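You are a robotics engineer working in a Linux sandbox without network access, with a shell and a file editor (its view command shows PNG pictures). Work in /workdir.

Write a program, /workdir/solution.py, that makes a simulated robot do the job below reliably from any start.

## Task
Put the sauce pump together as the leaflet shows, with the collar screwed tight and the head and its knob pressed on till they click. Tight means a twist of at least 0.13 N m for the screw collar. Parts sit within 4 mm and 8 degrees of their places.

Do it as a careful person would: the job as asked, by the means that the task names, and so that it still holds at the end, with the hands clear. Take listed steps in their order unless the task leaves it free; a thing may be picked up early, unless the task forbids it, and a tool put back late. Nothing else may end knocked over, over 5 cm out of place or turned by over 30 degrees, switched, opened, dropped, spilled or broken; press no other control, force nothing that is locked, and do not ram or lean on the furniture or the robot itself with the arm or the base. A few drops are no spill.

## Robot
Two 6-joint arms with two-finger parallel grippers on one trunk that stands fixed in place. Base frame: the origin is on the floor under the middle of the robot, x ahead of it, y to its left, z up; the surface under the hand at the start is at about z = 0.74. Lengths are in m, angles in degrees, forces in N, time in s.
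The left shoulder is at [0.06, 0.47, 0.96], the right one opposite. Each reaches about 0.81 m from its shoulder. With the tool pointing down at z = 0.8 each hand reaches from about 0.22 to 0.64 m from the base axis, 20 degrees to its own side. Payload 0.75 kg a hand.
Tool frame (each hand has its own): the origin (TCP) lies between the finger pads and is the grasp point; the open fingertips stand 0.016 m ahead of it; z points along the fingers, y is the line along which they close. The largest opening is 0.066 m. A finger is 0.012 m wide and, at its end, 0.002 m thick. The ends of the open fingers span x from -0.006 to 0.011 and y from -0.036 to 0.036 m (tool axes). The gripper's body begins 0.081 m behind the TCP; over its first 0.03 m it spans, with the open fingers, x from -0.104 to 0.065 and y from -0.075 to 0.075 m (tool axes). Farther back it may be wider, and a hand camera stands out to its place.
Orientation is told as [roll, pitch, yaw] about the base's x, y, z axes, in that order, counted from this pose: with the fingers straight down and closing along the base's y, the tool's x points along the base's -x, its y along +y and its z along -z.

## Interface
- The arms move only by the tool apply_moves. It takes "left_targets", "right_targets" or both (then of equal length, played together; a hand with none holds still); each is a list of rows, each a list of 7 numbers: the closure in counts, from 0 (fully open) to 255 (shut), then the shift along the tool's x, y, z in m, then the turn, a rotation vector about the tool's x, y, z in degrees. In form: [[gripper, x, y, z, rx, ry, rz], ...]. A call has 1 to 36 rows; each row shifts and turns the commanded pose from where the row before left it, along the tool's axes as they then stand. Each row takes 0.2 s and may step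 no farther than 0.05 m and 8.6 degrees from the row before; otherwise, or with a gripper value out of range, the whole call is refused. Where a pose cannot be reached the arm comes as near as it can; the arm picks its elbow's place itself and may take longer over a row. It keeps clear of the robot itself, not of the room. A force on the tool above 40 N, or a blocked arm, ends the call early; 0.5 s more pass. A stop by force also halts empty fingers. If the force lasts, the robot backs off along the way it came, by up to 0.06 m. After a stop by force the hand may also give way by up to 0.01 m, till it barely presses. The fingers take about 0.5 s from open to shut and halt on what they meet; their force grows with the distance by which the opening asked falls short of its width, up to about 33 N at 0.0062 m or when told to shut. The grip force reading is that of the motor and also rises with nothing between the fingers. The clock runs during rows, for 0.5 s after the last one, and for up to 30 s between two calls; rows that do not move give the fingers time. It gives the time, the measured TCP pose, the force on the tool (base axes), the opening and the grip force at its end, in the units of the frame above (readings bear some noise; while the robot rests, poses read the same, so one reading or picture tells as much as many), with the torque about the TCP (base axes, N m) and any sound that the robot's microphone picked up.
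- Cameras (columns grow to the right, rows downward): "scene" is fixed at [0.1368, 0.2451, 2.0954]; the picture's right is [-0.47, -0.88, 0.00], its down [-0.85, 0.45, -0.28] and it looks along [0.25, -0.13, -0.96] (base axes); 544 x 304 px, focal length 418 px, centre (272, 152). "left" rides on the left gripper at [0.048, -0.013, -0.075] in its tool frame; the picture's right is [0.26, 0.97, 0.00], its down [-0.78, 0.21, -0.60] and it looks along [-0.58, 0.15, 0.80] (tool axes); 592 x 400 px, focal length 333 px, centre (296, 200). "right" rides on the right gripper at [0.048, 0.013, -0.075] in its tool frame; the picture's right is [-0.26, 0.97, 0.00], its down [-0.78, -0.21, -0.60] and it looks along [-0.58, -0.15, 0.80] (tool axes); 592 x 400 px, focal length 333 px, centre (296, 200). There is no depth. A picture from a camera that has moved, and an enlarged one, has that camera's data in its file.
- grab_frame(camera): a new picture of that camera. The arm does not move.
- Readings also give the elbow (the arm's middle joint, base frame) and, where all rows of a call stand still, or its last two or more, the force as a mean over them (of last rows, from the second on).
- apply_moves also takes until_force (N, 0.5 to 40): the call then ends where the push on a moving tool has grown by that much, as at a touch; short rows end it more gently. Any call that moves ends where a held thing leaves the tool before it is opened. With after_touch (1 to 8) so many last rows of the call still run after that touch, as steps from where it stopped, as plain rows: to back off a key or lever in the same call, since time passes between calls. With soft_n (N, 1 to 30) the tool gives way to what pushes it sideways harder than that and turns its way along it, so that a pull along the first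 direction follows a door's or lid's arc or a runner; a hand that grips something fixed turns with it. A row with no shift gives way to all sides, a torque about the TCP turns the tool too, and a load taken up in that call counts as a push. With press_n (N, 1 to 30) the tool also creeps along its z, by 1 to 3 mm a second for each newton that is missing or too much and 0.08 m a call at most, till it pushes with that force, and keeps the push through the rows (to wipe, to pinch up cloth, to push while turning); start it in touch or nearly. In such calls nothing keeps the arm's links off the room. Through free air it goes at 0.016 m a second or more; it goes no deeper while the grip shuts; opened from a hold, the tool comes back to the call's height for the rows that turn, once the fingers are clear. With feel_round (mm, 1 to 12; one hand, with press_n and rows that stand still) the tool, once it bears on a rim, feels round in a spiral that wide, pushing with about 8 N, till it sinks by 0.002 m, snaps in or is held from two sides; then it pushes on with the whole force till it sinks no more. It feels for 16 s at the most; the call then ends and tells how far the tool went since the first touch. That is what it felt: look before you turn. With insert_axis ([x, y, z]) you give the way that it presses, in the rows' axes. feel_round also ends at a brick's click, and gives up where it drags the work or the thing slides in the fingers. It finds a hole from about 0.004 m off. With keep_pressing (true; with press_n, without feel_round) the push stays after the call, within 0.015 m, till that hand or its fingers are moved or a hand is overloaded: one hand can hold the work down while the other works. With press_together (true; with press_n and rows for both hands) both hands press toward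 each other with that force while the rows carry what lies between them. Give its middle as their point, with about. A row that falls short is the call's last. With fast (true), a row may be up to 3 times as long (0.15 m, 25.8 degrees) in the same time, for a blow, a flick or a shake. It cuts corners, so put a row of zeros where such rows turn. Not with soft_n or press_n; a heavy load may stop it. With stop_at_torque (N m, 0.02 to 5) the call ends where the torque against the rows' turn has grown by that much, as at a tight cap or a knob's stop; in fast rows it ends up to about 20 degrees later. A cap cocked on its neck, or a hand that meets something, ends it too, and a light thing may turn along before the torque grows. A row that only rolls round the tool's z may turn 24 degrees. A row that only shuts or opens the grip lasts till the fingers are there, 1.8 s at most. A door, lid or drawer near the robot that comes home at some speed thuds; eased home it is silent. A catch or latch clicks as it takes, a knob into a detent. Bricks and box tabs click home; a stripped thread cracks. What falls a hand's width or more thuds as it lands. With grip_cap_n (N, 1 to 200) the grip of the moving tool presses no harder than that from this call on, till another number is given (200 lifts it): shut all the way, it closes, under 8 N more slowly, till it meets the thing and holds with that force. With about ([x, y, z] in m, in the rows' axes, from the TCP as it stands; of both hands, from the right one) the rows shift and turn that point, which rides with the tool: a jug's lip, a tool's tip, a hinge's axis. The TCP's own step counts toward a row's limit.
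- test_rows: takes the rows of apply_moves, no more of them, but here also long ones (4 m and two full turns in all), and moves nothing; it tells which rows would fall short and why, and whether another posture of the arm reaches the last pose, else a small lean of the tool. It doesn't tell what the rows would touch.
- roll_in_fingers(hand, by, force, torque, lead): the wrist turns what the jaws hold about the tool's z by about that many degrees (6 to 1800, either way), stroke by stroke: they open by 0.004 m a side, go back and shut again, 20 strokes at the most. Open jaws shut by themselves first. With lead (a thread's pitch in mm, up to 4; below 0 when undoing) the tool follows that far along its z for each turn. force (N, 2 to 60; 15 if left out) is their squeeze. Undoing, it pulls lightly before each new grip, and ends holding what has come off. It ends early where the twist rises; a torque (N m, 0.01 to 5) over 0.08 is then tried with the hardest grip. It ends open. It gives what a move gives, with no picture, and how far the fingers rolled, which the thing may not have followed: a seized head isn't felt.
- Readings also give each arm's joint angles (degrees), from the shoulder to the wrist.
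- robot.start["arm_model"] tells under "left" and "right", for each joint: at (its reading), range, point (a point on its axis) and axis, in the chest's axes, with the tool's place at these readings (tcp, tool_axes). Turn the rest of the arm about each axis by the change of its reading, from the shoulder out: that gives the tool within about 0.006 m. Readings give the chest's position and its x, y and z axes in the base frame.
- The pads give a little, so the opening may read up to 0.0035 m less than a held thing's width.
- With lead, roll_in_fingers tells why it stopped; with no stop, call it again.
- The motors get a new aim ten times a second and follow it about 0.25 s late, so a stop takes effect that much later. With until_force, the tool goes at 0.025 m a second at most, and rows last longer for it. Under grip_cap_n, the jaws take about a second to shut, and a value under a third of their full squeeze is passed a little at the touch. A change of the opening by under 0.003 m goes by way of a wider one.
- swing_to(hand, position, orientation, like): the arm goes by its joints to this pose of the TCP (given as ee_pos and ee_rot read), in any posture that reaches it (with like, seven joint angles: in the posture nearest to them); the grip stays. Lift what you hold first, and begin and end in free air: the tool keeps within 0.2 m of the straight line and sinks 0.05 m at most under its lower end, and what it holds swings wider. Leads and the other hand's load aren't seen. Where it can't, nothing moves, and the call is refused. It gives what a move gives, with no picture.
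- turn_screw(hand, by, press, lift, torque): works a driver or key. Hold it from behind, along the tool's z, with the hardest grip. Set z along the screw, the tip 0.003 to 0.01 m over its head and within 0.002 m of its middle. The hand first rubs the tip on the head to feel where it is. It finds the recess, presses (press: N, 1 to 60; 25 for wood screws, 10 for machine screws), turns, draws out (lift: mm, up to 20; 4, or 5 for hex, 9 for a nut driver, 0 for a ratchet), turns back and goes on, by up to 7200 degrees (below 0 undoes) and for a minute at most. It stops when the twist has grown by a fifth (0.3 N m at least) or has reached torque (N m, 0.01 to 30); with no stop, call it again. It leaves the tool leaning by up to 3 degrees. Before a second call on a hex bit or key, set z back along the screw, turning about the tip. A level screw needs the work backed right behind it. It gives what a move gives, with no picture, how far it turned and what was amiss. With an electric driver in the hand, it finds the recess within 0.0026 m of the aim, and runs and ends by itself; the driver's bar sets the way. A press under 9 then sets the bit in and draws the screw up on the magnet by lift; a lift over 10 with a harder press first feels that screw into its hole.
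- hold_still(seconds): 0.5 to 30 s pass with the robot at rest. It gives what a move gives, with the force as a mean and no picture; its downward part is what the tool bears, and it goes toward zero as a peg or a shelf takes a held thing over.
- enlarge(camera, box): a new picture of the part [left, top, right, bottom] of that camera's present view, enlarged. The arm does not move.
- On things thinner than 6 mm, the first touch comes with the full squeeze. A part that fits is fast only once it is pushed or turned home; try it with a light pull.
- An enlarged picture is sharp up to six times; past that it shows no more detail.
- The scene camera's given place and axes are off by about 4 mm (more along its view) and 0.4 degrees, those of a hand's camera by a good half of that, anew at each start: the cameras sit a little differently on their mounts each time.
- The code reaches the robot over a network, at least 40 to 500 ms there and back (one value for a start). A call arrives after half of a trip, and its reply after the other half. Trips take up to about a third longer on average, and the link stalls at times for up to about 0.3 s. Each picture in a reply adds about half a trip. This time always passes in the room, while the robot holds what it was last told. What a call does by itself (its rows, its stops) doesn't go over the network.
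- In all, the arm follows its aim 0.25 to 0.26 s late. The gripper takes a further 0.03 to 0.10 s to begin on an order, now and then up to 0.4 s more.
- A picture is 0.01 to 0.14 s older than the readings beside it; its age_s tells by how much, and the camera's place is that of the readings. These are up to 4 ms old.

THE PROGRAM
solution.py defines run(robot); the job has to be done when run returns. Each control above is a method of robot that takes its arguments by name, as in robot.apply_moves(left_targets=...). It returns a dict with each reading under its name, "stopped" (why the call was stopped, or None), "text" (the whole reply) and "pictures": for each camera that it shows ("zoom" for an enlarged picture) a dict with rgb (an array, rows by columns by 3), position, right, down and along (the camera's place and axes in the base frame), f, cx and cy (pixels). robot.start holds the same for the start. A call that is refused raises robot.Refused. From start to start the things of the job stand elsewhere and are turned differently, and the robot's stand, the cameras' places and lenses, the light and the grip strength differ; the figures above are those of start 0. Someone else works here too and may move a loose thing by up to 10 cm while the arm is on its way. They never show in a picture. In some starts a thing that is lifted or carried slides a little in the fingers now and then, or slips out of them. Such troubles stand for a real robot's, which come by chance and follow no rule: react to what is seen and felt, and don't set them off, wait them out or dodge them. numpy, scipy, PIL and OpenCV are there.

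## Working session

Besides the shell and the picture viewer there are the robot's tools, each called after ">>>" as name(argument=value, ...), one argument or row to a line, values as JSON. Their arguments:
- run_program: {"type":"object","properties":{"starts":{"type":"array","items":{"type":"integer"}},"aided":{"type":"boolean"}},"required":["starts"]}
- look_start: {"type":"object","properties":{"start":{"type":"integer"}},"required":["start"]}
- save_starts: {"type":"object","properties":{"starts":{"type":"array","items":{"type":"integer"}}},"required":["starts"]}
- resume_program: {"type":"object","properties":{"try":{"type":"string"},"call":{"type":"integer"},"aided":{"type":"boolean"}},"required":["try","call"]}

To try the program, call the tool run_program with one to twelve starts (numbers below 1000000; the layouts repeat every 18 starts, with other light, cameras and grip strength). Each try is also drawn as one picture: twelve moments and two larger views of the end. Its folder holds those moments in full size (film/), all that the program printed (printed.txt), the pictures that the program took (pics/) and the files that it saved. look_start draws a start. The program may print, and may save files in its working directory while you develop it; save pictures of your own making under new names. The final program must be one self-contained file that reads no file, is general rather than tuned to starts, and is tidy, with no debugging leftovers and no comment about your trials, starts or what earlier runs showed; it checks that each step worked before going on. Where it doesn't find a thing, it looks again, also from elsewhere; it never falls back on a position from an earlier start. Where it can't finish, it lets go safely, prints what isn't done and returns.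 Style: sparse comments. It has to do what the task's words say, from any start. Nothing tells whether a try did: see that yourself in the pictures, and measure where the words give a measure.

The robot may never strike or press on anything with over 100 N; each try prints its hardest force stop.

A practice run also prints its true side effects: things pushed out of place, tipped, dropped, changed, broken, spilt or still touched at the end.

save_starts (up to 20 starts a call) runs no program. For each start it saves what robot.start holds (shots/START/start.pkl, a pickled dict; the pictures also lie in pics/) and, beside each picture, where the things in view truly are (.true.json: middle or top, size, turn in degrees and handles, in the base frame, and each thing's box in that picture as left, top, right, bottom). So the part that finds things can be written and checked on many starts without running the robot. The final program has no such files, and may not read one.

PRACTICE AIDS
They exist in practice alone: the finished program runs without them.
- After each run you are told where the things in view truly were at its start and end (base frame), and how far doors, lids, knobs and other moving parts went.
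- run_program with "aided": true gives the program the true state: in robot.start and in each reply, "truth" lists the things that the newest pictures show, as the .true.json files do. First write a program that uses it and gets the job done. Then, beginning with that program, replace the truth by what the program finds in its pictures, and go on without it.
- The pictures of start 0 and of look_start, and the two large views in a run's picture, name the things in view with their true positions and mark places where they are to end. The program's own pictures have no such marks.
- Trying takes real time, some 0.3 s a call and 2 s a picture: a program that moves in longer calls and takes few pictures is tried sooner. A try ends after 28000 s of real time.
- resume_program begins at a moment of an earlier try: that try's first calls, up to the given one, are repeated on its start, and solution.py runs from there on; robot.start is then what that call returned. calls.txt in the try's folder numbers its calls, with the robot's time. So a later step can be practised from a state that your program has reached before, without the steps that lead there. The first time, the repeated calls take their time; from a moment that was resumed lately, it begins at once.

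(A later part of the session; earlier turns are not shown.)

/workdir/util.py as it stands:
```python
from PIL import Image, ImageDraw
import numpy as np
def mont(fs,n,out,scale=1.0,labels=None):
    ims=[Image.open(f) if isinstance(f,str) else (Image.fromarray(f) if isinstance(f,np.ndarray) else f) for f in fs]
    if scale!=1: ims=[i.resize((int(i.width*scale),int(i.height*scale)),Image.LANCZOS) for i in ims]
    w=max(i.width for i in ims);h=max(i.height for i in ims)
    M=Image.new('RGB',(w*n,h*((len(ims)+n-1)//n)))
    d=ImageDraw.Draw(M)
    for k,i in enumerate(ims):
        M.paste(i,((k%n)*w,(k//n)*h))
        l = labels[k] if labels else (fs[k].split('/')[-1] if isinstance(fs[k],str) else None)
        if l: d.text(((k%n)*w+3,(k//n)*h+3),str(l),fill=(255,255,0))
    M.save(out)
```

```bash
cd /workdir && cat layouts.txt | cut -c1-260; cat dev.py sel.py lg.py an22.py; ls runs | tail -20
```

```text
0 [0.3507, 0.2276, 1.0445] [0.3345, -0.1154, 1.0278] [0.0002, -0.0001, 0.9599] [0.137 0.245 2.095] 417.6 333.2
     pump barrel [0.628, -0.06, 0.806] [0.045, 0.045, 0.112] 132.0 0 [0.75, 0.862]
     valve ball [0.549, 0.345, 0.758] [0.016, 0.016, 0.016] -34.0 0 [0.75, 0.766]
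     pump spring [0.343, 0.125, 0.77] [0.023, 0.022, 0.06] -33.0 0 [0.74, 0.8]
     pump plunger [0.535, 0.25, 0.8] [0.024, 0.024, 0.1] -90.0 0 [0.75, 0.85]
     screw collar [0.525, 0.169, 0.771] [0.058, 0.058, 0.042] -20.0 0 [0.75, 0.791]
     pump head [0.507, -0.213, 0.768] [0.03, 0.096, 0.036] -5.0 0 [0.75, 0.786]
     push knob [0.353, 0.001, 0.75] [0.04, 0.04, 0.02] 101.0 0 [0.74, 0.761]
     sauce crock [0.505, 0.01, 0.804] [0.12, 0.12, 0.108] -90.0 0 [0.75, 0.858]
     green prep board [0.535, 0.01, 0.749] [0.76, 0.32, 0.018] -90.0 0 [0.74, 0.758]
     brown drumette [0.47, -0.438, 0.758] [0.082, 0.036, 0.028] -176.0 0 [0.744, 0.772]
1 [0.3324, 0.2547, 1.0343] [0.2814, -0.0697, 1.0563] [0.0001, -0.0001, 0.9598] [0.249 0.386 1.771] 417.6 333.2
     pump barrel [0.64, 0.273, 0.806] [0.045, 0.045, 0.112] 2.0 0 [0.75, 0.862]
     valve ball [0.406, 0.333, 0.758] [0.016, 0.016, 0.016] 142.0 0 [0.75, 0.766]
     pump spring [0.478, 0.248, 0.78] [0.023, 0.022, 0.06] 99.0 0 [0.75, 0.81]
     pump plunger [0.535, 0.35, 0.8] [0.024, 0.024, 0.1] -90.0 0 [0.75, 0.85]
     screw collar [0.398, -0.173, 0.771] [0.058, 0.058, 0.042] -141.0 0 [0.75, 0.791]
     pump head [0.541, -0.19, 0.768] [0.03, 0.096, 0.036] -19.0 0 [0.75, 0.786]
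     push knob [0.586, -0.058, 0.76] [0.04, 0.04, 0.02] -31.0 0 [0.75, 0.77]
     sauce crock [0.505, 0.11, 0.804] [0.12, 0.12, 0.108] -90.0 0 [0.75, 0.858]
     green prep board [0.535, 0.11, 0.749] [0.76, 0.32, 0.018] -90.0 0 [0.74, 0.758]
2 [0.315, 0.162, 1.0604] [0.349, -0.0612, 1.0174] [-0.0, -0.0, 0.9601] [ 0.07  -0.034  1.752] 351.8 333.2
     pump barrel [0.305, 0.197, 0.759] [0.045, 0.045, 0.112] -87.0 86 [0.723, 0.795]
     valve ball [0.609, 0.26, 0.758] [0.016, 0.016, 0.016] 96.0 0 [0.75, 0.766]
     pump spring [0.56, 0.13, 0.78] [0.023, 0.022, 0.06] -56.0 0 [0.75, 0.81]
     pump plunger [0.535, 0.25, 0.8] [0.024, 0.024, 0.1] -90.0 0 [0.75, 0.85]
     screw collar [0.336, 0.071, 0.761] [0.058, 0.058, 0.042] -162.0 0 [0.74, 0.781]
     pump head [0.497, -0.333, 0.768] [0.03, 0.096, 0.036] -53.0 0 [0.75, 0.786]
     push knob [0.391, -0.075, 0.76] [0.04, 0.04, 0.02] -163.0 0 [0.75, 0.77]
     sauce crock [0.505, 0.01, 0.804] [0.12, 0.12, 0.108] -90.0 0 [0.75, 0.858]
     green prep board [0.535, 0.01, 0.749] [0.76, 0.32, 0.018] -90.0 0 [0.74, 0.758]
3 [0.331, 0.1267, 1.0495] [0.3363, -0.1116, 1.0468] [0.0, 0.0002, 0.9599] [ 0.364 -0.213  1.754] 285.4 333.2
     pump barrel [0.62, 0.329, 0.806] [0.045, 0.045, 0.112] -96.0 0 [0.75, 0.862]
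     valve ball [0.521, 0.215, 0.758] [0.016, 0.016, 0.016] -108.0 0 [0.75, 0.766]
     pump spring [0.387, 0.225, 0.77] [0.023, 0.022, 0.06] 2.0 0 [0.74, 0.8]
     pump plunger [0.585, 0.25, 0.8] [0.024, 0.024, 0.1] -90.0 0 [0.75, 0.85]
     screw collar [0.439, -0.182, 0.771] [0.058, 0.058, 0.042] -86.0 0 [0.75, 0.791]
     pump head [0.693, -0.06, 0.768] [0.03, 0.096, 0.036] 148.0 0 [0.75, 0.786]
     push knob [0.51, -0.242, 0.76] [0.04, 0.04, 0.02] -90.0 0 [0.75, 0.77]
     sauce crock [0.555, 0.01, 0.804] [0.12, 0.12, 0.108] -90.0 0 [0.75, 0.858]
     green prep board [0.585, 0.01, 0.749] [0.76, 0.32, 0.018] -90.0 0 [0.74, 0.758]
4 [0.3027, 0.1849, 1.1076] [0.3453, -0.0772, 0.9942] [0.0001, -0.0001, 0.9601] [-0.036  0.147  2.06 ] 417.6 333.2
     pump barrel [0.515, 0.283, 0.806] [0.045, 0.045, 0.112] 50.0 0 [0.75, 0.862]
     valve ball [0.42, 0.13, 0.758] [0.016, 0.016, 0.016] 9.0 0 [0.75, 0.766]
     pump spring [0.335, 0.234, 0.77] [0.023, 0.022, 0.06] -115.0 0 [0.74, 0.8]
     pump plunger [0.535, 0.35, 0.8] [0.024, 0.024, 0.1] -90.0 0 [0.75, 0.85]
     screw collar [0.415, -0.011, 0.771] [0.058, 0.058, 0.042] 47.0 0 [0.75, 0.791]
     pump head [0.341, -0.103, 0.758] [0.03, 0.096, 0.036] -7.0 0 [0.74, 0.776]
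     push knob [0.409, -0.149, 0.76] [0.04, 0.04, 0.02] 142.0 0 [0.75, 0.77]
     sauce crock [0.505, 0.11, 0.804] [0.12, 0.12, 0.108] -90.0 0 [0.75, 0.858]
     green prep board [0.535, 0.11, 0.749] [0.76, 0.32, 0.018] -90.0 0 [0.74, 0.758]
     brown drumette [0.47, -0.338, 0.758] [0.082, 0.036, 0.028] -176.0 0 [0.744, 0.772]
     yellow drumette [0.47, -0.399, 0.759] [0.082, 0.037, 0.029] -2.0 0 [0.744, 0.773]
     oblong dish [0.47, -0.4, 0.746] [0.125, 0.2, 0.012] -180.0 0 [0.74, 0.752]
5 [0.2619, 0.1266, 1.075] [0.3728, -0.1893, 1.0183] [-0.0001, 0.0, 0.96] [0.274 0.245 1.766] 331.7 333.2
     pump barrel [0.411, 0.307, 0.806] [0.045, 0.045, 0.112] 78.0 0 [0.75, 0.862]
     valve ball [0.376, 0.215, 0.758] [0.016, 0.016, 0.016] 99.0 0 [0.75, 0.766]
     pump spring [0.466, -0.105, 0.78] [0.023, 0.022, 0.06] 87.0 0 [0.75, 0.81]
     pump plunger [0.535, 0.25, 0.8] [0.024, 0.024, 0.1] -90.0 0 [0.75, 0.85]
     screw collar [0.378, 0.007, 0.771] [0.058, 0.058, 0.042] 119.0 0 [0.75, 0.791]
     pump head [0.411, -0.307, 0.768] [0.03, 0.096, 0.036] 15.0 0 [0.75, 0.786]
     push knob [0.505, -0.319, 0.76] [0.04, 0.04, 0.02] -109.0 0 [0.75, 0.77]
     sauce crock [0.505, 0.01, 0.804] [0.12, 0.12, 0.108] -90.0 0 [0.75, 0.858]
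     brown drumette [0.47, -0.438, 0.758] [0.082, 0.036, 0.028] -176.0 0 [0.744, 0.772]
     green prep board [0.535, 0.01, 0.749] [0.76, 0.32, 0.018] -90.0 0 [0.74, 0.758]
     yellow drumette [0.47, -0.499, 0.759] [0.082, 0.037, 0.029] -2.0 0 [0.744, 0.773]
     oblong dish [0.47, -0.5, 0.746] [0.125, 0.2, 0.012] 180.0 0 [0.74, 0.752]
6 [0.3144, 0.1637, 1.0927] [0.3357, -0.1103, 0.9949] [0.0001, 0.0001, 0.96] [0.112 0.14  2.112] 417.6 333.2
     pump barrel [0.469, 0.342, 0.806] [0.045, 0.045, 0.112] -139.0 0 [0.75, 0.862]
     valve ball [0.48, 0.156, 0.758] [0.016, 0.016, 0.016] 95.0 0 [0.75, 0.766]
     pump spring [0.361, 0.052, 0.77] [0.023, 0.022, 0.06] -143.0 0 [0.74, 0.8]
     pump plunger [0.535, 0.25, 0.8] [0.024, 0.024, 0.1] -90.0 0 [0.75, 0.85]
     screw collar [0.479, -0.313, 0.771] [0.058, 0.058, 0.042] 22.0 0 [0.75, 0.791]
     pump head [0.343, -0.059, 0.761] [0.03, 0.096, 0.036] -116.0 13 [0.733, 0.79]
     push knob [0.556, -0.113, 0.76] [0.04, 0.04, 0.02] 78.0 0 [0.75, 0.77]
     sauce crock [0.505, 0.01, 0.804] [0.12, 0.12, 0.108] -90.0 0 [0.75, 0.858]
     green prep board [0.535, 0.01, 0.749] [0.76, 0.32, 0.018] -90.0 0 [0.74, 0.758]
     brown drumette [0.47, -0.438, 0.758] [0.082, 0.036, 0.028] -176.0 0 [0.744, 0.772]
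7 [0.3088, 0.1735, 1.0562] [0.2866, -0.0415, 1.0419] [-0.0001, -0.0001, 0.96] [0.305 0.323 1.759] 371.3 333.2
     pump barrel [0.61, 0.288, 0.806] [0.045, 0.045, 0.112] -136.0 0 [0.75, 0.862]
     valve ball [0.385, 0.113, 0.758] [0.016, 0.016, 0.016] 63.0 0 [0.75, 0.766]
     pump spring [0.643, 0.087, 0.78] [0.023, 0.022, 0.06] -74.0 0 [0.75, 0.81]
     pump plunger [0.535, 0.35, 0.8] [0.024, 0.024, 0.1] -90.0 0 [0.75, 0.85]
     screw collar [0.43, -0.194, 0.771] [0.058, 0.058, 0.042] -177.0 0 [0.75, 0.791]
     pump head [0.382, -0.002, 0.768] [0.03, 0.096, 0.036] -89.0 0 [0.75, 0.786]
     push knob [0.368, 0.231, 0.758] [0.04, 0.04, 0.02] -135.0 28 [0.735, 0.78]
     sauce crock [0.505, 0.11, 0.804] [0.12, 0.12, 0.108] -90.0 0 [0.75, 0.858]
     green prep board [0.535, 0.11, 0.749] [0.76, 0.32, 0.018] -90.0 0 [0.74, 0.758]
8 [0.3362, 0.1113, 0.9955] [0.2666, -0.1137, 1.0674] [-0.0001, -0.0001, 0.96] [0.239 0.12  1.765] 350.2 333.2
     pump barrel [0.396, -0.131, 0.806] [0.045, 0.045, 0.112] 160.0 0 [0.75, 0.862]
     valve ball [0.534, 0.286, 0.758] [0.016, 0.016, 0.016] 123.0 0 [0.75, 0.766]
     pump spring [0.383, -0.055, 0.78] [0.023, 0.022, 0.06] -33.0 0 [0.75, 0.81]
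     pump plunger [0.535, 0.25, 0.8] [0.024, 0.024, 0.1] -90.0 0 [0.75, 0.85]
     screw collar [0.344, 0.021, 0.761] [0.058, 0.058, 0.042] -169.0 0 [0.74, 0.781]
     pump head [0.499, -0.317, 0.768] [0.03, 0.096, 0.036] 93.0 0 [0.75, 0.786]
     push knob [0.606, -0.042, 0.76] [0.04, 0.04, 0.02] 75.0 0 [0.75, 0.77]
     sauce crock [0.505, 0.01, 0.804] [0.12, 0.12, 0.108] -90.0 0 [0.75, 0.858]
     green prep board [0.535, 0.01, 0.749] [0.76, 0.32, 0.018] -90.0 0 [0.74, 0.758]
9 [0.348, 0.2321, 1.0909] [0.3788, -0.6466, 1.0616] [0.0001, 0.0, 0.9599] [ 0.092 -0.34   1.89 ] 417.6 333.2
     pump barrel [0.299, 0.125, 0.76] [0.045, 0.045, 0.112] 97.0 86 [0.724, 0.796]
     valve ball [0.611, 0.348, 0.758] [0.016, 0.016, 0.016] -156.0 0 [0.75, 0.766]
     pump spring [0.353, 0.215, 0.77] [0.023, 0.022, 0.06] -63.0 0 [0.74, 0.8]
     pump plunger [0.535, 0.45, 0.8] [0.024, 0.024, 0.1] -90.0 0 [0.75, 0.85]
     screw collar [0.644, 0.123, 0.771] [0.058, 0.058, 0.042] -150.0 0 [0.75, 0.791]
     pump head [0.547, 0.027, 0.768] [0.03, 0.096, 0.036] -88.0 0 [0.75, 0.786]
     push knob [0.572, -0.066, 0.76] [0.04, 0.04, 0.02] 158.0 0 [0.75, 0.77]
     sauce crock [0.505, 0.21, 0.804] [0.12, 0.12, 0.108] -90.0 0 [0.75, 0.858]
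     leaflet [0.664, -0.68, 0.873] [0.42, 0.193, 0.265] -90.0 0 [0.74, 1.005]
     green prep board [0.535, 0.21, 0.749] [0.76, 0.32, 0.018] -90.0 0 [0.74, 0.758]
     red drumette [0.47, -0.362, 0.758] [0.082, 0.037, 0.028] 176.0 0 [0.744, 0.772]
10 [0.3746, 0.1856, 0.9957] [0.3393, -0.7024, 1.0266] [0.0001, -0.0, 0.96] [ 0.201 -0.3    1.883] 417.6 333.2
     pump barrel [0.368, 0.212, 0.759] [0.045, 0.045, 0.112] -106.0 86 [0.728, 0.791]
     valve ball [0.448, 0.148, 0.758] [0.016, 0.016, 0.016] 0.0 0 [0.75, 0.766]
     pump spring [0.403, 0.055, 0.77] [0.023, 0.022, 0.06] 48.0 0 [0.74, 0.8]
     pump plunger [0.585, 0.25, 0.8] [0.024, 0.024, 0.1] -90.0 0 [0.75, 0.85]
     screw collar [0.531, -0.15, 0.771] [0.058, 0.058, 0.042] 104.0 0 [0.75, 0.791]
     pump head [0.574, -0.287, 0.768] [0.03, 0.096, 0.036] 97.0 0 [0.75, 0.786]
     push knob [0.432, 0.0, 0.76] [0.04, 0.04, 0.02] -69.0 0 [0.75, 0.77]
     sauce crock [0.555, 0.01, 0.804] [0.12, 0.12, 0.108] -90.0 0 [0.75, 0.858]
     dip tub [0.56, -0.7, 0.756] [0.052, 0.052, 0.033] -90.0 0 [0.74, 0.773]
     red drumette [0.52, -0.562, 0.758] [0.082, 0.037, 0.028] 176.0 0 [0.744, 0.772]
     green prep board [0.585, 0.01, 0.749] [0.76, 0.32, 0.018] -90.0 0 [0.74, 0.758]
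     oblong dish [0.52, -0.5, 0.746] [0.125, 0.2, 0.012] 180.0 0 [0.74, 0.752]
     brown drumette [0.52, -0.438, 0.758] [0.082, 0.036, 0.028] -176.0 0 [0.744, 0.772]
11 [0.3106, 0.1714, 1.1122] [0.2794, -0.0783, 1.0477] [-0.0001, -0.0001, 0.9601] [ 0.21  -0.166  1.748] 323.8 333.2
     pump barrel [0.611, 0.293, 0.806] [0.045, 0.045, 0.112] -165.0 0 [0.75, 0.862]
     valve ball [0.557, 0.193, 0.758] [0.016, 0.016, 0.016] -50.0 0 [0.75, 0.766]
     pump spring [0.346, 0.195, 0.77] [0.023, 0.022, 0.06] -95.0 0 [0.74, 0.8]
     pump plunger [0.535, 0.25, 0.8] [0.024, 0.024, 0.1] -90.0 0 [0.75, 0.85]
     screw collar [0.567, -0.241, 0.771] [0.058, 0.058, 0.042] -22.0 0 [0.75, 0.791]
     pump head [0.414, -0.115, 0.768] [0.03, 0.096, 0.036] -161.0 0 [0.75, 0.786]
     push knob [0.402, 0.039, 0.76] [0.04, 0.04, 0.02] 18.0 0 [0.75, 0.77]
     sauce crock [0.505, 0.01, 0.804] [0.12, 0.12, 0.108] -90.0 0 [0.75, 0.858]
     green prep board [0.535, 0.01, 0.749] [0.76, 0.32, 0.018] -90.0 0 [0.74, 0.758]
12 [0.3023, 0.1845, 1.1208] [0.3329, -0.1204, 0.9961] [-0.0, -0.0002, 0.9601] [ 0.118 -0.167  1.764] 355.8 333.2
     pump barrel [0.343, 0.118, 0.796] [0.045, 0.045, 0.112] -9.0 0 [0.74, 0.852]
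     valve ball [0.347, 0.246, 0.748] [0.016, 0.016, 0.016] -23.0 0 [0.74, 0.756]
     pump spring [0.345, -0.011, 0.77] [0.023, 0.022, 0.06] -125.0 0 [0.74, 0.8]
     pump plunger [0.535, 0.35, 0.8] [0.024, 0.024, 0.1] -90.0 0 [0.75, 0.85]
     screw collar [0.564, -0.062, 0.771] [0.058, 0.058, 0.042] -96.0 0 [0.75, 0.791]
     pump head [0.442, -0.246, 0.768] [0.03, 0.096, 0.036] -16.0 0 [0.75, 0.786]
     push knob [0.611, 0.084, 0.76] [0.04, 0.04, 0.02] 149.0 0 [0.75, 0.77]
     brown drumette [0.47, -0.338, 0.758] [0.082, 0.036, 0.028] -176.0 0 [0.744, 0.772]
     sauce crock [0.505, 0.11, 0.804] [0.12, 0.12, 0.108] -90.0 0 [0.75, 0.858]
     yellow drumette [0.47, -0.399, 0.759] [0.082, 0.037, 0.029] -2.0 0 [0.744, 0.773]
     green prep board [0.535, 0.11, 0.749] [0.76, 0.32, 0.018] -90.0 0 [0.74, 0.758]
     oblong dish [0.47, -0.4, 0.746] [0.125, 0.2, 0.012] -180.0 0 [0.74, 0.752]
     red drumette [0.47, -0.462, 0.758] [0.082, 0.037, 0.028] 176.0 0 [0.744, 0.772]
13 [0.3844, 0.2798, 1.021] [0.3523, -0.0291, 0.9939] [-0.0002, -0.0001, 0.9601] [0.205 0.071 1.766] 351.4 333.2
     pump barrel [0.392, 0.192, 0.806] [0.045, 0.045, 0.112] 83.0 0 [0.75, 0.862]
     valve ball [0.474, 0.284, 0.758] [0.016, 0.016, 0.016] -37.0 0 [0.75, 0.766]
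     pump spring [0.602, 0.302, 0.78] [0.023, 0.022, 0.06] 38.0 0 [0.75, 0.81]
     pump plunger [0.535, 0.25, 0.8] [0.024, 0.024, 0.1] -90.0 0 [0.75, 0.85]
     screw collar [0.477, 0.17, 0.771] [0.058, 0.058, 0.042] 40.0 0 [0.75, 0.791]
     pump head [0.389, -0.045, 0.768] [0.03, 0.096, 0.036] -141.0 0 [0.75, 0.786]
     push knob [0.562, -0.093, 0.76] [0.04, 0.04, 0.02] 143.0 0 [0.75, 0.77]
     sauce crock [0.505, 0.01, 0.804] [0.12, 0.12, 0.108] -90.0 0 [0.75, 0.858]
     green prep board [0.535, 0.01, 0.749] [0.76, 0.32, 0.018] -90.0 0 [0.74, 0.758]
14 [0.3284, 0.1346, 1.0453] [0.2651, -0.1174, 1.0714] [0.0, 0.0001, 0.96] [0.265 0.105 1.806] 300.8 333.2
     pump barrel [0.358, 0.269, 0.796] [0.045, 0.045, 0.112] -92.0 0 [0.74, 0.852]
     valve ball [0.345, -0.025, 0.748] [0.016, 0.016, 0.016] -176.0 0 [0.74, 0.756]
     pump spring [0.504, 0.095, 0.78] [0.023, 0.022, 0.06] 172.0 0 [0.75, 0.81]
     pump plunger [0.535, 0.25, 0.8] [0.024, 0.024, 0.1] -90.0 0 [0.75, 0.85]
     screw collar [0.428, -0.302, 0.771] [0.058, 0.058, 0.042] -146.0 0 [0.75, 0.791]
     pump head [0.471, -0.184, 0.768] [0.03, 0.096, 0.036] -179.0 0 [0.75, 0.786]
     push knob [0.409, 0.048, 0.76] [0.04, 0.04, 0.02] 178.0 0 [0.75, 0.77]
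     sauce crock [0.505, 0.01, 0.804] [0.12, 0.12, 0.108] -90.0 0 [0.75, 0.858]
     green prep board [0.535, 0.01, 0.749] [0.76, 0.32, 0.018] -90.0 0 [0.74, 0.758]
15 [0.3473, 0.067, 0.9943] [0.3649, -0.204, 1.0419] [-0.0001, -0.0001, 0.9601] [0.301 0.129 1.788] 269.1 333.2
     pump barrel [0.337, 0.149, 0.796] [0.045, 0.045, 0.112] -31.0 0 [0.74, 0.852]
     valve ball [0.443, 0.146, 0.758] [0.016, 0.016, 0.016] 30.0 0 [0.75, 0.766]
     pump spring [0.49, 0.162, 0.78] [0.023, 0.022, 0.06] -105.0 0 [0.75, 0.81]
     pump plunger [0.535, 0.25, 0.8] [0.024, 0.024, 0.1] -90.0 0 [0.75, 0.85]
     screw collar [0.565, -0.262, 0.771] [0.058, 0.058, 0.042] 83.0 0 [0.75, 0.791]
     pump head [0.391, -0.24, 0.761] [0.03, 0.096, 0.036] 76.0 4 [0.74, 0.782]
     push knob [0.479, -0.333, 0.76] [0.04, 0.04, 0.02] -124.0 0 [0.75, 0.77]
     sauce crock [0.505, 0.01, 0.804] [0.12, 0.12, 0.108] -90.0 0 [0.75, 0.858]
     green prep board [0.535, 0.01, 0.749] [0.76, 0.32, 0.018] -90.0 0 [0.74, 0.758]
     brown drumette [0.47, -0.438, 0.758] [0.082, 0.036, 0.028] -176.0 0 [0.744, 0.772]
     yellow drumette [0.47, -0.499, 0.759] [0.082, 0.037, 0.029] -2.0 0 [0.744, 0.773]
     oblong dish [0.47, -0.5, 0.746] [0.125, 0.2, 0.012] 180.0 0 [0.74, 0.752]
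16 [0.3097, 0.1725, 1.0824] [0.2704, -0.1041, 1.0778] [-0.0, -0.0001, 0.9601] [0.306 0.041 1.757] 406.1 333.2
     pump barrel [0.493, 0.32, 0.806] [0.045, 0.045, 0.112] -122.0 0 [0.75, 0.862]
     valve ball [0.388, 0.069, 0.758] [0.016, 0.016, 0.016] -24.0 0 [0.75, 0.766]
     pump spring [0.476, 0.202, 0.78] [0.023, 0.022, 0.06] -16.0 0 [0.75, 0.81]
     pump plunger [0.535, 0.25, 0.8] [0.024, 0.024, 0.1] -90.0 0 [0.75, 0.85]
     screw collar [0.546, -0.158, 0.771] [0.058, 0.058, 0.042] -14.0 0 [0.75, 0.791]
     pump head [0.403, -0.008, 0.768] [0.03, 0.096, 0.036] -165.0 0 [0.75, 0.786]
     push knob [0.482, -0.246, 0.76] [0.04, 0.04, 0.02] 86.0 0 [0.75, 0.77]
     sauce crock [0.505, 0.01, 0.804] [0.12, 0.12, 0.108] -90.0 0 [0.75, 0.858]
     green prep board [0.535, 0.01, 0.749] [0.76, 0.32, 0.018] -90.0 0 [0.74, 0.758]
17 [0.3745, 0.1857, 0.9954] [0.3354, -0.1136, 0.9944] [0.0, 0.0001, 0.96] [ 0.279 -0.152  1.792] 338.9 333.2
     pump barrel [0.626, -0.047, 0.806] [0.045, 0.045, 0.112] 0.0 0 [0.75, 0.862]
     valve ball [0.482, -0.074, 0.758] [0.016, 0.016, 0.016] 25.0 0 [0.75, 0.766]
     pump spring [0.473, 0.229, 0.78] [0.023, 0.022, 0.06] -115.0 0 [0.75, 0.81]
     pump plunger [0.535, 0.25, 0.8] [0.024, 0.024, 0.1] -90.0 0 [0.75, 0.85]
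     screw collar [0.343, 0.081, 0.761] [0.058, 0.058, 0.042] 29.0 0 [0.74, 0.781]
     pump head [0.468, -0.2, 0.768] [0.03, 0.096, 0.036] 103.0 0 [0.75, 0.786]
     push knob [0.546, -0.288, 0.76] [0.04, 0.04, 0.02] -104.0 0 [0.75, 0.77]
     sauce crock [0.505, 0.01, 0.804] [0.12, 0.12, 0.108] -90.0 0 [0.75, 0.858]
     green prep board [0.535, 0.01, 0.749] [0.76, 0.32, 0.018] -90.0 0 [0.74, 0.758]
     brown drumette [0.47, -0.438, 0.758] [0.082, 0.036, 0.028] -176.0 0 [0.744, 0.772]
import glob,json,pickle,time,sys,os
for f in sorted(glob.glob('/workdir/src/[a-y]_*.py')): exec(compile(open(f).read(),f,'exec'))
from PIL import Image
from util import mont
np.set_printoptions(precision=4,suppress=True,linewidth=170)
def mm(v): return '('+' '.join('%.1f'%x for x in np.ravel(v)*1000)+')'
def picture(a):
    r,n=a.split(':'); f=glob.glob('/workdir/runs/%s*/pics/%s*.png'%(r,n))[0]
    j=json.load(open(f[:-4]+'.json')); j['rgb']=np.array(Image.open(f).convert('RGB')); return j
def draw(view,things,pose=None,k=1,others=(),edges=False):
    im=(255*np.clip(view.rgb/255,0,1)**.7).astype(np.uint8)
    im=cv2.resize(im,None,fx=k,fy=k,interpolation=cv2.INTER_CUBIC)
    eye=(pose or (view.p,))[0]
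    for t in things:
        X,T,_=t.edges(eye,max(4/k/view.scale(t.middle),.0005),[o for o in [*things,*others] if o is not t])
        X=X[view.sees(X)]
        for u in view.project(X,pose): 
            if abs(u).max()<5000: cv2.circle(im,tuple(((u+.5)*k*16-8).round().astype(int).tolist()),14,(255,255,0),-1,cv2.LINE_AA,4)
    return im
class Data:
    def __init__(s,d):
        s.dir=d; s.views=pickle.load(open(d+'/views.pkl','rb'))
        fs=sorted(f for f in glob.glob(d+'/pics/*.png') if '/000_' not in f); assert len(fs)==len(s.views),(len(fs),len(s.views))
        for v,f in zip(s.views,fs): v['file']=f
        s.truth=s.views[0]['truth']
        for v in s.views[1:]:
            for k,t in v.get('truth',{}).items(): s.truth.setdefault(k,t)
        s.board=np.array(s.truth['board']['centre'][:2]+[0.])
        s.arms={}
        for n in ('left','right'):
            a=Arm.__new__(Arm)
            class Rb: start={n+'_finger_gap':.066,n+'_ee_rot':[0,0,0],n+'_ee_pos':[.35,0.2*(1 if n=='left' else -1),1.],'pictures':{n:s.pic(d+'/pics/000_%s.png'%n)}}
            s.arms[n]=Arm(Rb,n)
    def pic(s,f):
        j=json.load(open(f[:-4]+'.json')); j['rgb']=np.array(Image.open(f).convert('RGB')); return j
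    def view(s,v):
        a=s.arms[v['arm']]; p=s.pic(v['file'])
        if a.gain is None: a.gain=colour_gain(p['rgb'])
        w=View(p,a.gain); w.q=v['q']; w.gap=v['gap']; w.p,w.R=a.camera(w.q); w.hands=[Hand(a.side,*a.pose(w.q),v['gap'],2)]; w.doubt=np.array([1,1,.8,.2,.2,.2]); w.truth=v['truth']
        return w
    def of(s,arm,tag): return [s.view(v) for v in s.views if v.get('arm')==arm and v['tag']==tag]
    def scene(s):
        p=s.pic(s.views[0]['file']); g=colour_gain(p['rgb']); rgb=cv2.resize(p['rgb'],None,fx=4,fy=4)
        for v in s.views:
            if v['tag']=='tile':
                x,y=v['box']; t=s.pic(v['file']); rgb[4*y:4*y+304,4*x:4*x+544]=t['rgb']
        return View(dict(p,rgb=rgb,f=4*p['f'],cx=4*p['cx'],cy=4*p['cy']),g)
def true(t):
    n=t['name'].split()[-1]; h=SHAPES[n].height; R=spin(2,t['yaw']-(90 if n=='head' else 0)); c=np.array(t['centre'])
    return Thing(n,c-R@[.033*(n=='head'),0,t['size'][2]/2],R)
DIRS=sorted(glob.glob('/workdir/runs/02[56]_*'),key=lambda d:int(d.split('start')[-1]))
def crop(v,t,size,px=250,others=()):
    c=v.project(t.middle); h=size*v.scale(t.middle)/2; k=px/2/h
    w=View.__new__(View); w.__dict__=dict(v.__dict__); w.rgb=cv2.warpAffine(v.rgb,np.array([[k,0,px/2-k*c[0]],[0,k,px/2-k*c[1]]]),(px,px),flags=cv2.INTER_CUBIC); w.f=v.f*k; w.centre=px/2+k*(v.centre-c)
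    return draw(w,[t,*others])
def both(n=7):
    a,b=[pickle.load(open('/tmp/ims%d.pkl'%k,'rb')) for k in (0,1)]; mont((a[0]+b[0])[:35],n,'pics/m1.png',labels=a[1]+b[1])
import sys
sys.path.insert(0,'/workdir')
from util import *
import glob
fs=[];lab=[]
for a in sys.argv[3:]:
    r,ns=a.split(':'); al=sorted((f for f in glob.glob('runs/%s/pics/*.png'%r) if '/000_' not in f),key=lambda f:int(f.split('/')[-1].split('_')[0]))
    for n in ns.split(','): fs.append(al[int(n)-1]); lab.append(r[4:]+':'+n)
ims=[(255*(np.array(Image.open(f).convert('RGB'))/255.)**.7).astype(np.uint8) for f in fs]
mont(ims,int(sys.argv[1]),'pics/m1.png',float(sys.argv[2]),labels=lab)
import sys; exec(open('dev.py').read())
L=pickle.load(open('runs/%s/log.pkl'%sys.argv[1],'rb')); a,b=int(sys.argv[2]),int(sys.argv[3]); last={}
for i,(n,k,r) in enumerate(L):
    out=''
    for s in ('left','right'):
        if s+'_ee_pos' not in r: continue
        p=np.array(r[s+'_ee_pos']); q=np.delete(r[s+'_joint angles'],2)
        R=Rotation.from_euler("xyz",r[s+"_ee_rot"],degrees=True).as_matrix()@DOWN; qq=inverse(1 if s=='left' else -1,p,R)
        if qq is not None: q=qq
        if s in last and (s+'_targets' in k or norm(p-last[s][0])>.00025): out+=' %s%d dp%s dq %s F%s'%(s[0].upper(),len(k.get(s+'_targets',[])),mm(p-last[s][0]),np.round(q-last[s][1],2).tolist(),r[s+'_wrist_force'])
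        last[s]=(p,q)
    if a<=i+1<=b: print(i+1,n[:5],r.get('time',''),out)
exec(open('dev.py').read())
L=pickle.load(open('layouts.pkl','rb'))
D=Data(DIRS[0]); arms=list(D.arms.values())
import re
lay={}
for line in open('layouts.txt'):
    if line[0].isdigit(): cur=lay.setdefault(int(line.split()[0]),{}); continue
    m=re.match(r'\s+(.*?) (\[.*?\]) (\[.*?\]) (\S+) (\S+) ',line); cur[m[1].split()[-1]]=dict(name=m[1],centre=eval(m[2]),size=eval(m[3]),yaw=float(m[4]),tilt=float(m[5]))
def setup(k):
    tr=lay[k]; T=Table(np.array(tr['board']['centre'][:2]+[0.]))
    for n in ('crock',*GRIPS):
        t=true(tr[n])
        if tr[n]['tilt']>60: t=Thing(n,np.array(tr[n]['centre'])-0,spin(2,180+(tr[n]['yaw']%180-90))@spin(1,85.8)); t=T.set_down(t.moved(t.p-t.middle))
        T.things[n]=t
    sp=np.append(T.board[:2],BOARD_Z)+grid(.36,.02,np.eye(3)[:2]); T.bare=[s for s in sp[T.beyond(sp).max(1)<-.035] if norm(s[:2]-T.board[:2]-[-.095,.24])>.07]
    return T
if __name__=='__main__':
  for k in range(int(sys.argv[1]),18,2):
    T=setup(k); P=Planner(T,arms); s='%2d '%k; t0=time.time()
    for n in GRIPS:
        for _ in range(3):
            try: arm,held,R,goal=P.plan(T.things[n])
            except Trouble as e: s+=' %s NONE'%n; break
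            s+=' %s:%s%.0f/%.1f'%(n[:3],arm.name[0].upper(),angle(held.axis,-UP),P.cost)
            if goal is None: break
            s+='>(%.2f %.2f %d)'%(*goal.p[:2],heading(goal.R[:,0])); T.things[n]=goal
        T.stack.append(n); T.things[n]=P.seat(n)
        if n in('ball','spring'): del T.things[n]
    print(s,'%.0fs'%(time.time()-t0),flush=True)
023_start0
024_start0
025_start0
025_start2
025_start9
026_start1
026_start10
026_start11
026_start12
026_start13
026_start15
026_start3
026_start4
026_start5
026_start6
026_start7
026_start8
027_start0
027_start1
027_start2
```

View /workdir/start0/pics/000_scene.png

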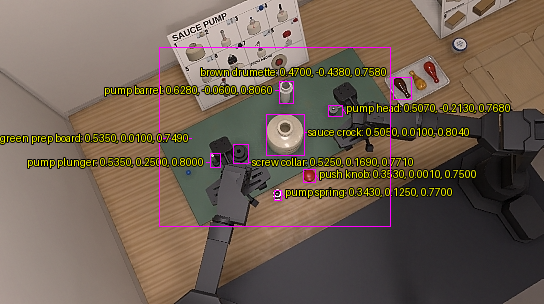

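```bash
cd /workdir && cut -c1-200 runs/027_start1/printed.txt | head -80; ls runs/027_start1 runs/027_start1/film | head -30
```

```text
[14 p12] survey cro(7.6 -5.7 -0.3) kno(7.3 -6.8 -0.0) bal(8.5 -5.6 -0.1) col(6.7 -5.7 -0.2) bar(8.3 -6.6 -0.1) plu(8.9 -6.2 -0.0) hea(6.8 -6.2 -0.0) spr(7.8 -5.3 0.1)
[28 p19] cal left [ 0.2500  0.2600] [ 1.2000 -0.1000 -0.7000 -3.5000 -0.6000  0.5000]
[43 p26] cal right [ 0.2500  0.4000] [-1.1000 -0.2000  0.1000  2.5000 -0.2000  0.7000]
[46 p27]  sight barrel left 1 0.65 err(7.9 -5.7 0.1) tilt 1/0
[48 p28]  sight barrel left 2 0.58 err(7.7 -5.8 0.3) tilt 0/0
[54 p28]  grasp barrel tilt 20 cost 1.9 gap 29.9 [17.0000 44.0000 53.0000  4.0000 65.0000 -2.0000]
[62 p31]  in hand 0.58 (-0.6 0.7 1.4) 0.7 err(7.7 -5.2 -0.7) tilt 1/1
[62 p31]  measure [ 0.7200  0.6800] tip (0.9 4.4 21.9) mid (1.1 3.1 131.9) t1.3 true (1.0 3.0 132.0) t1
[70 p32]  measure [ 0.7700  0.4900] tip (-0.7 -0.2 3.2) mid (-0.4 -0.2 113.2) t0.3 true (-1.0 0.0 114.0) t0
[79 p33]  measure [ 0.7600  0.5900] tip (0.5 -1.2 4.5) mid (0.8 -1.1 114.5) t0.3 true (1.0 -1.0 115.0) t0
[88 p34]  measure [ 0.8000  0.7900] tip (-2.3 2.3 4.2) mid (-1.9 2.0 114.2) t0.4 true (-2.0 3.0 114.0) t1
[97 p35]  measure [ 0.7700  0.8200] tip (0.4 0.4 3.8) mid (0.7 0.5 113.8) t0.3 true (0.0 2.0 114.0) t0
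[99 p35]  lowered barrel (0.1 -0.3 1.1) [1.4, -0.6, 1.1]  sep 52
[104 p36] CHECK barrel 0.39 high 0.6 true (0.0 1.0 18.0) t0 crock 0.54 err(7.0 -5.5 -0.3) tilt 0/0
[107 p37]  sight ball left 1 0.83 err(8.6 -5.4 -0.5) tilt 0/0
[109 p38]  sight ball left 2 0.83 err(8.8 -5.2 -1.0) tilt 0/0
[118 p38]  grasp ball tilt 10 cost 0.5 gap 14.0 [ 22.0000  16.0000 120.0000  -5.0000  37.0000  40.0000]
[126 p41]  in hand 0.45 (-3.4 0.4 0.3) 0.0 err(8.1 -5.1 -1.0) tilt 0/1
[126 p41]  measure [ 0.8600  0.7200  0.6900] tip (3.7 -2.3 26.7) mid (3.5 -2.6 90.7) t0.2 true (3.0 -3.0 90.0) t1
[136 p42]  measure [ 0.5700  0.7700  0.7300] tip (-1.4 0.5 1.4) mid (-1.6 0.2 65.4) t0.2 true (-2.0 -1.0 66.0) t1
[136 p42]  lowered ball (-1.9 0.6 -1.3) [0.7, 0.3, 0.4]  sep 51
   [138] {'heard': 'thud'}
[141 p43] CHECK ball 0.00 high 0.0 true (0.0 1.0 -24.0) t126 crock 0.74 err(7.3 -4.8 -0.3) tilt 0/0
[144 p44]  sight spring left 1 0.62 err(7.2 -4.4 0.1) tilt 0/0
[146 p45]  sight spring left 2 0.69 err(4.1 -5.3 4.8) tilt 1/0
[153 p45]  grasp spring tilt 19 cost 0.2 gap 21.1 [ 30.0000  20.0000 104.0000  -7.0000  39.0000  28.0000]
[161 p48]  in hand 0.56 (-1.3 0.4 5.1) 1.2 err(5.6 -4.0 1.3) tilt 1/2
[161 p48]  measure [ 0.6500  0.8000  0.7100] tip (2.2 -1.1 21.1) mid (1.0 -1.8 107.0) t1.8 true (3.0 -3.0 105.0) t2
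[171 p49]  measure [ 0.5400  0.7900  0.7600] tip (1.0 3.5 1.2) mid (0.3 2.7 87.2) t1.0 true (1.0 1.0 86.0) t2
[180 p50]  measure [ 0.6300  0.8000  0.7500] tip (-0.7 2.6 6.4) mid (-0.6 1.8 92.4) t1.1 true (0.0 -1.0 91.0) t3
[189 p51]  measure [ 0.5900  0.7700  0.7800] tip (1.5 1.1 3.1) mid (1.1 0.8 89.1) t0.3 true (1.0 -2.0 88.0) t3
[198 p52]  measure [ 0.6300  0.7700  0.7700] tip (-1.9 1.3 3.2) mid (-2.0 0.7 89.2) t0.6 true (-3.0 -3.0 88.0) t3
[204 p53]  measure [ 0.6200  0.7700  0.7500] tip (-1.4 0.9 1.7) mid (-1.4 0.2 87.7) t0.8 true (-2.0 -4.0 87.0) t4
[205 p53]  lowered spring (-2.3 0.2 32.5) [-4.0, 3.8, 4.3]  sep 52
trouble: the spring does not go in
[221 p65] survey cro(7.6 -4.4 -0.5) kno(7.3 -6.8 -0.0) col(6.7 -5.7 -0.2) plu(8.9 -6.2 -0.0) hea(6.8 -6.2 -0.0) bar(6.9 -6.0 0.5)
[229 p68]  in hand 0.49 (-1.1 -0.6 4.9) 2.7 err(8.3 -3.9 -2.8) tilt 3/4
[229 p68]  measure [ 0.6800  0.7600  0.7100] tip (-1.8 -5.5 22.5) mid (-0.7 -4.7 108.4) t3.4 true (-1.0 -6.0 110.0) t4
[234 p69]  measure [ 0.7800  0.8500  0.7700] tip (-1.3 1.7 3.2) mid (-1.3 0.8 89.2) t1.1 true (-2.0 0.0 91.0) t1
[243 p70]  measure [ 0.8000  0.8300  0.7800] tip (0.1 0.5 2.9) mid (0.1 -0.0 88.9) t0.8 true (-1.0 -2.0 89.0) t1
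[245 p70]  lowered spring (1.3 -0.4 -0.4) [1.8, -0.7, 1.6]  sep 52
[250 p71] CHECK spring 0.02 high 0.0 true (-1.0 0.0 4.0) t0 crock 0.81 err(7.6 -4.8 -0.5) tilt 0/0
[253 p72]  sight plunger left 1 0.86 err(9.6 -5.9 -0.8) tilt 0/0
[255 p73]  sight plunger left 2 0.81 err(9.5 -5.3 -1.8) tilt 0/0
[259 p73]  grasp plunger tilt 20 cost 0.0 gap 10.8 [ 13.0000  21.0000  98.0000   2.0000  43.0000   5.0000]
[267 p76]  in hand 0.71 (2.2 1.2 3.3) 1.3 err(8.1 -4.7 -2.3) tilt 2/2
[267 p76]  measure [ 0.8600  0.8600  0.7700] tip (-2.3 2.6 21.1) mid (-1.5 1.6 127.1) t1.5 true (-1.0 2.0 127.0) t2
[277 p77]  measure [ 0.7800  0.8700  0.7800] tip (-1.4 1.7 4.1) mid (-2.0 0.8 110.1) t0.5 true (-2.0 1.0 110.0) t0
[286 p78]  measure [ 0.7800  0.8600  0.7700] tip (-0.6 0.7 2.5) mid (-0.8 -0.1 108.5) t0.6 true (-1.0 0.0 109.0) t1
[294 p79]  measure [ 0.5100  0.8800  0.7500] tip (-0.3 0.7 4.5) mid (-0.7 0.1 110.5) t0.3 true (-1.0 -1.0 104.0) t1
[299 p79]  lowered plunger (2.1 -0.9 3.1) [2.2, -0.6, 15.6]  sep 52
[304 p80] CHECK plunger 0.70 high -0.0 true (-1.0 -1.0 84.0) t0 crock 0.76 err(7.3 -5.2 -0.5) tilt 0/0
[307 p81]  sight collar right 1 0.73 err(6.9 -4.2 -0.9) tilt 0/0
[309 p82]  sight collar right 2 0.71 err(7.1 -4.6 -1.8) tilt 0/0
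[314 p82]  grasp collar tilt 10 cost 3.5 gap 57.2 [ 42.0000  26.0000 103.0000  -3.0000  41.0000   0.0000]
[316 p83]  in hand 0.73 (0.4 -0.1 -0.6) 0.7 err(7.3 -4.9 -0.4) tilt 1/1
[325 p83]  set down collar [ 0.4221 -0.0559  0.7500]
[328 p84]  sight collar left 1 0.66 err(7.9 -5.7 -1.1) tilt 0/0
[330 p85]  sight collar left 2 0.65 err(8.0 -5.8 -2.7) tilt 0/0
[336 p85]  grasp collar tilt 27 cost 1.5 gap 55.6 [55.0000 49.0000 64.0000 -1.0000 43.0000  8.0000]
trouble: the crock is not where it was
[359 p99] survey cro(7.3 -5.2 -0.5) kno(7.3 -6.8 -0.0) hea(6.8 -6.2 -0.0) bar(8.4 -5.9 -0.3) plu(6.5 -4.5 -0.5)
trouble: the crock is not where it was
[382 p113] survey cro(7.3 -5.2 -0.5) kno(7.3 -6.8 -0.0) hea(6.8 -6.2 -0.0) bar(8.4 -5.9 -0.3) plu(6.5 -4.5 -0.5)
trouble: the crock is not where it was
[405 p127] survey cro(7.3 -5.2 -0.5) kno(7.3 -6.8 -0.0) hea(6.8 -6.2 -0.0) bar(8.4 -5.9 -0.3) plu(6.5 -4.5 -0.5)
trouble: the crock is not where it was
not done: the crock is not where it was
END calls 412 pics 129 real 1223 cpu 96
runs/027_start1:
calls.txt
film
film.png
log.pkl
pics
printed.txt
solution.py

runs/027_start1/film:
00_0s.png
01_42s.png
02_83s.png
03_110s.png
04_141s.png
05_198s.png
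06_249s.png
07_349s.png
08_429s.png
09_539s.png
10_677s.png
11_697s.png
```

```bash
cd /workdir && python3 sel.py 3 0.7 027_start1:29,30,32,46,47,49,74,75,79,86,87,80
```

```text
(no output)
```

View /workdir/pics/m1.png

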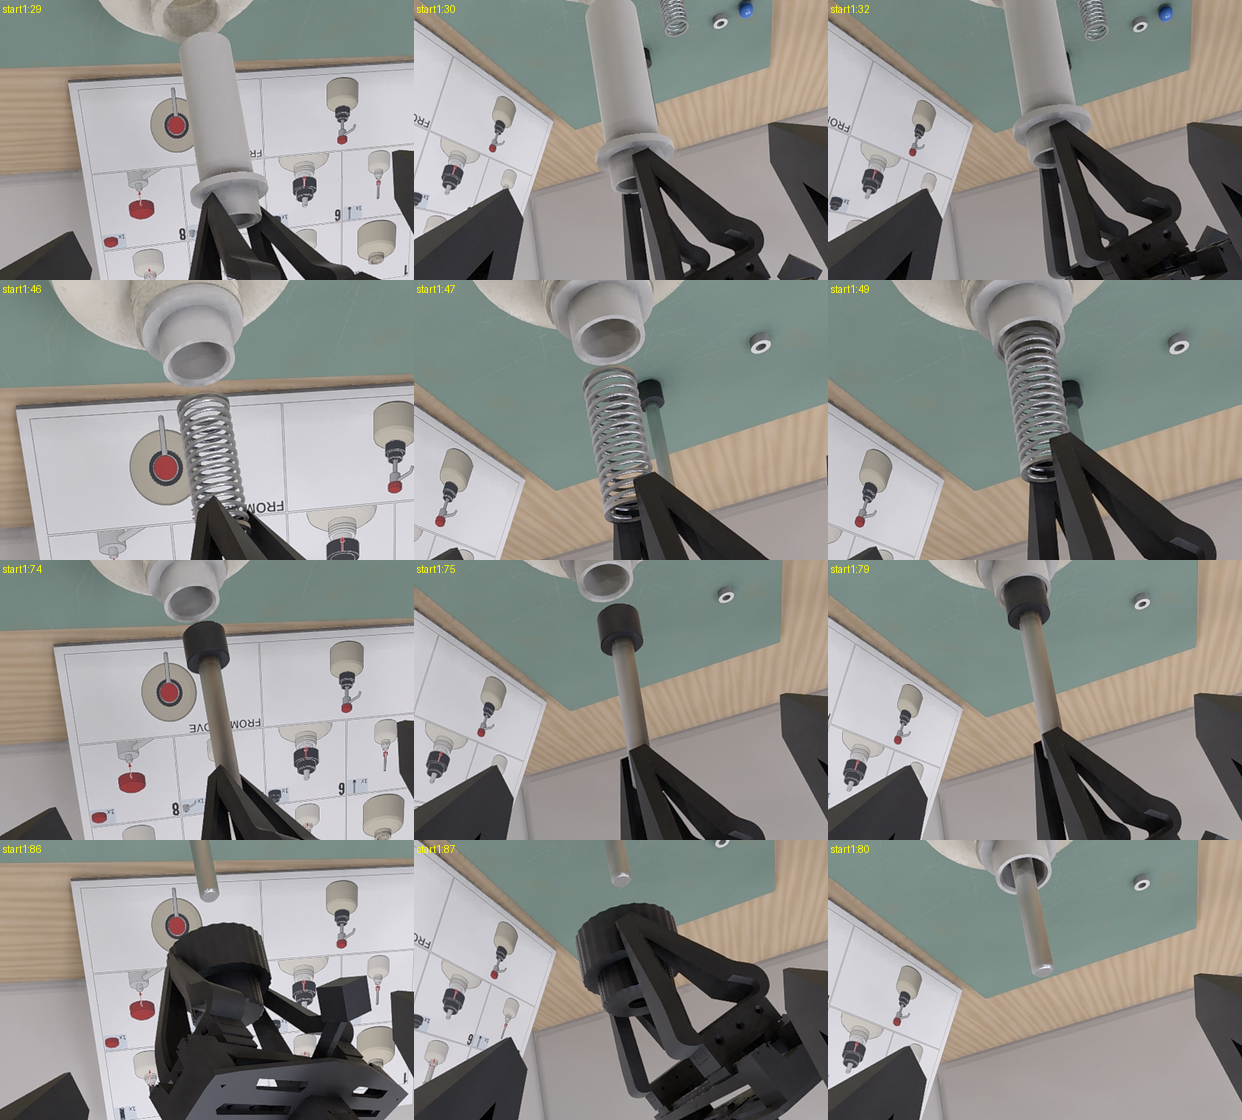

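```bash
cd /workdir && cut -c1-220 runs/027_start2/printed.txt | head -20; python3 lg.py 027_start2 44 56 | cut -c1-200; ls runs/027_start2/film; python3 - <<'E'
import pickle
L=pickle.load(open('/workdir/runs/027_start2/log.pkl','rb'))
for i in range(46,53):
    n,k,r=L[i]
    print(i+1,n,{a:b for a,b in r.items() if a.startswith('left_ee') or 'left_joint' in a or 'reach' in a or 'left_elbow' in a})
E
```

```text
[9 p7] survey cro(2.4 3.0 -0.2) kno(2.5 3.6 0.0) bal(4.2 2.2 -0.1) col(2.8 3.9 -0.1) bar(2.8 4.2 -0.7) plu(4.2 3.3 -0.1) hea(1.2 3.2 -0.0) spr(2.5 2.5 0.1)
[23 p14] cal left [ 0.2300  0.4000] [-1.1000 -0.3000  0.5000  4.3000  0.0000  0.1000]
[38 p21] cal right [ 0.2400  0.2600] [-0.0000 -0.2000 -0.2000 -1.1000  0.2000 -2.7000]
[41 p22]  sight barrel left 1 0.73 err(3.5 3.5 -1.3) tilt 86/86
[43 p23]  sight barrel left 2 0.71 err(5.4 3.2 -0.7) tilt 86/86
   [45] {'left hand out of reach, approached as far as the arm can': "row 3 (row 3: the arm would meet the robot's body; short by 0.012 m 
trouble: out of reach
[56 p30] survey cro(2.4 3.0 -0.2) kno(2.5 3.6 0.0) bal(4.2 2.2 -0.1) col(2.8 3.9 -0.1) bar(5.4 3.2 -0.7) plu(4.2 3.3 -0.1) hea(1.2 3.2 -0.0) spr(2.5 2.5 0.1)
[58 p31]  sight barrel left 1 0.75 err(3.7 3.7 -1.1) tilt 86/86
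[60 p32]  sight barrel left 2 0.73 err(5.6 3.1 -0.7) tilt 86/86
   [62] {'left hand out of reach, approached as far as the arm can': "row 3 (row 3: the arm would meet the robot's body; short by 0.011 m 
trouble: out of reach
[73 p39] survey cro(2.4 3.0 -0.2) kno(2.5 3.6 0.0) bal(4.2 2.2 -0.1) col(2.8 3.9 -0.1) bar(5.6 3.1 -0.7) plu(4.2 3.3 -0.1) hea(1.2 3.2 -0.0) spr(2.5 2.5 0.1)
[75 p40]  sight barrel left 1 0.75 err(3.6 3.6 -1.2) tilt 86/86
[77 p41]  sight barrel left 2 0.71 err(5.3 3.3 -0.8) tilt 86/86
   [79] {'left hand out of reach, approached as far as the arm can': "row 3 (row 3: the arm would meet the robot's body; short by 0.013 m 
trouble: out of reach
[90 p48] survey cro(2.4 3.0 -0.2) kno(2.5 3.6 0.0) bal(4.2 2.2 -0.1) col(2.8 3.9 -0.1) bar(5.3 3.3 -0.8) plu(4.2 3.3 -0.1) hea(1.2 3.2 -0.0) spr(2.5 2.5 0.1)
[92 p49]  sight barrel left 1 0.74 err(3.5 3.6 -0.8) tilt 86/86
[94 p50]  sight barrel left 2 0.71 err(5.5 3.3 -0.7) tilt 86/86
44 apply 109.2  L5 dp(15.8 -1.5 -43.8) dq [-3.18, 8.49, -0.38, -8.1, -7.62, 6.64] F[-2.0, 3.2, 2.1]
45 apply 110.6  L5 dp(2.2 6.9 -2.0) dq [-0.33, 0.11, 0.8, -1.86, 0.25, 2.12] F[0.7, -1.8, 0.1]
46 swing 111.6  L0 dp(-0.1 0.5 0.0) dq [0.02, -0.01, 0.01, 0.07, 0.14, 0.05] F[-0.6, 2.6, -0.9]
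47 apply 112.9  L3 dp(0.2 -0.5 0.1) dq [-0.02, 0.02, -0.08, 0.04, -0.03, 0.01] F[0.9, -0.9, -0.1]
48 apply 115.1  L7 dp(2.4 2.5 48.8) dq [-0.25, -8.49, -1.4, 10.38, 8.03, -12.3] F[0.5, 1.0, -3.8]
49 apply 122.4  L33 dp(-6.3 277.7 175.1) dq [-67.52, -49.98, 3.75, 37.5, 38.6, 87.68] F[3.8, -0.6, 1.0]
50 grab_  
51 enlar  
52 enlar  
53 enlar  
54 enlar  
55 enlar  
56 enlar  
00_0s.png
01_40s.png
02_65s.png
03_78s.png
04_94s.png
05_112s.png
06_133s.png
07_148s.png
08_157s.png
09_179s.png
10_203s.png
11_217s.png
47 apply_moves {'left_ee_pos': [0.2492, 0.189, 0.7867], 'left_ee_rot': [-0.9, 23.2, 174.2], 'left_joint angles': [68.2, 17.2, 0.0, 132.4, -48.2, 28.6, -74.8], 'left_elbow': [0.1159, 0.3333, 1.2293]}
48 apply_moves {'left_ee_pos': [0.2516, 0.1915, 0.8355], 'left_ee_rot': [-1.6, 23.4, 174.5], 'left_joint angles': [68.0, 8.7, 0.0, 131.0, -37.8, 36.6, -87.2], 'left_elbow': [0.1003, 0.3744, 1.2446]}
49 apply_moves {'left_ee_pos': [0.2453, 0.4692, 1.0106], 'left_ee_rot': [0.1, -11.3, -0.1], 'left_joint angles': [0.4, -41.3, 0.0, 134.7, -0.1, 75.3, 0.2], 'left_elbow': [-0.0932, 0.4688, 1.223]}
50 grab_frame {}
51 enlarge {}
52 enlarge {}
53 enlarge {}
```

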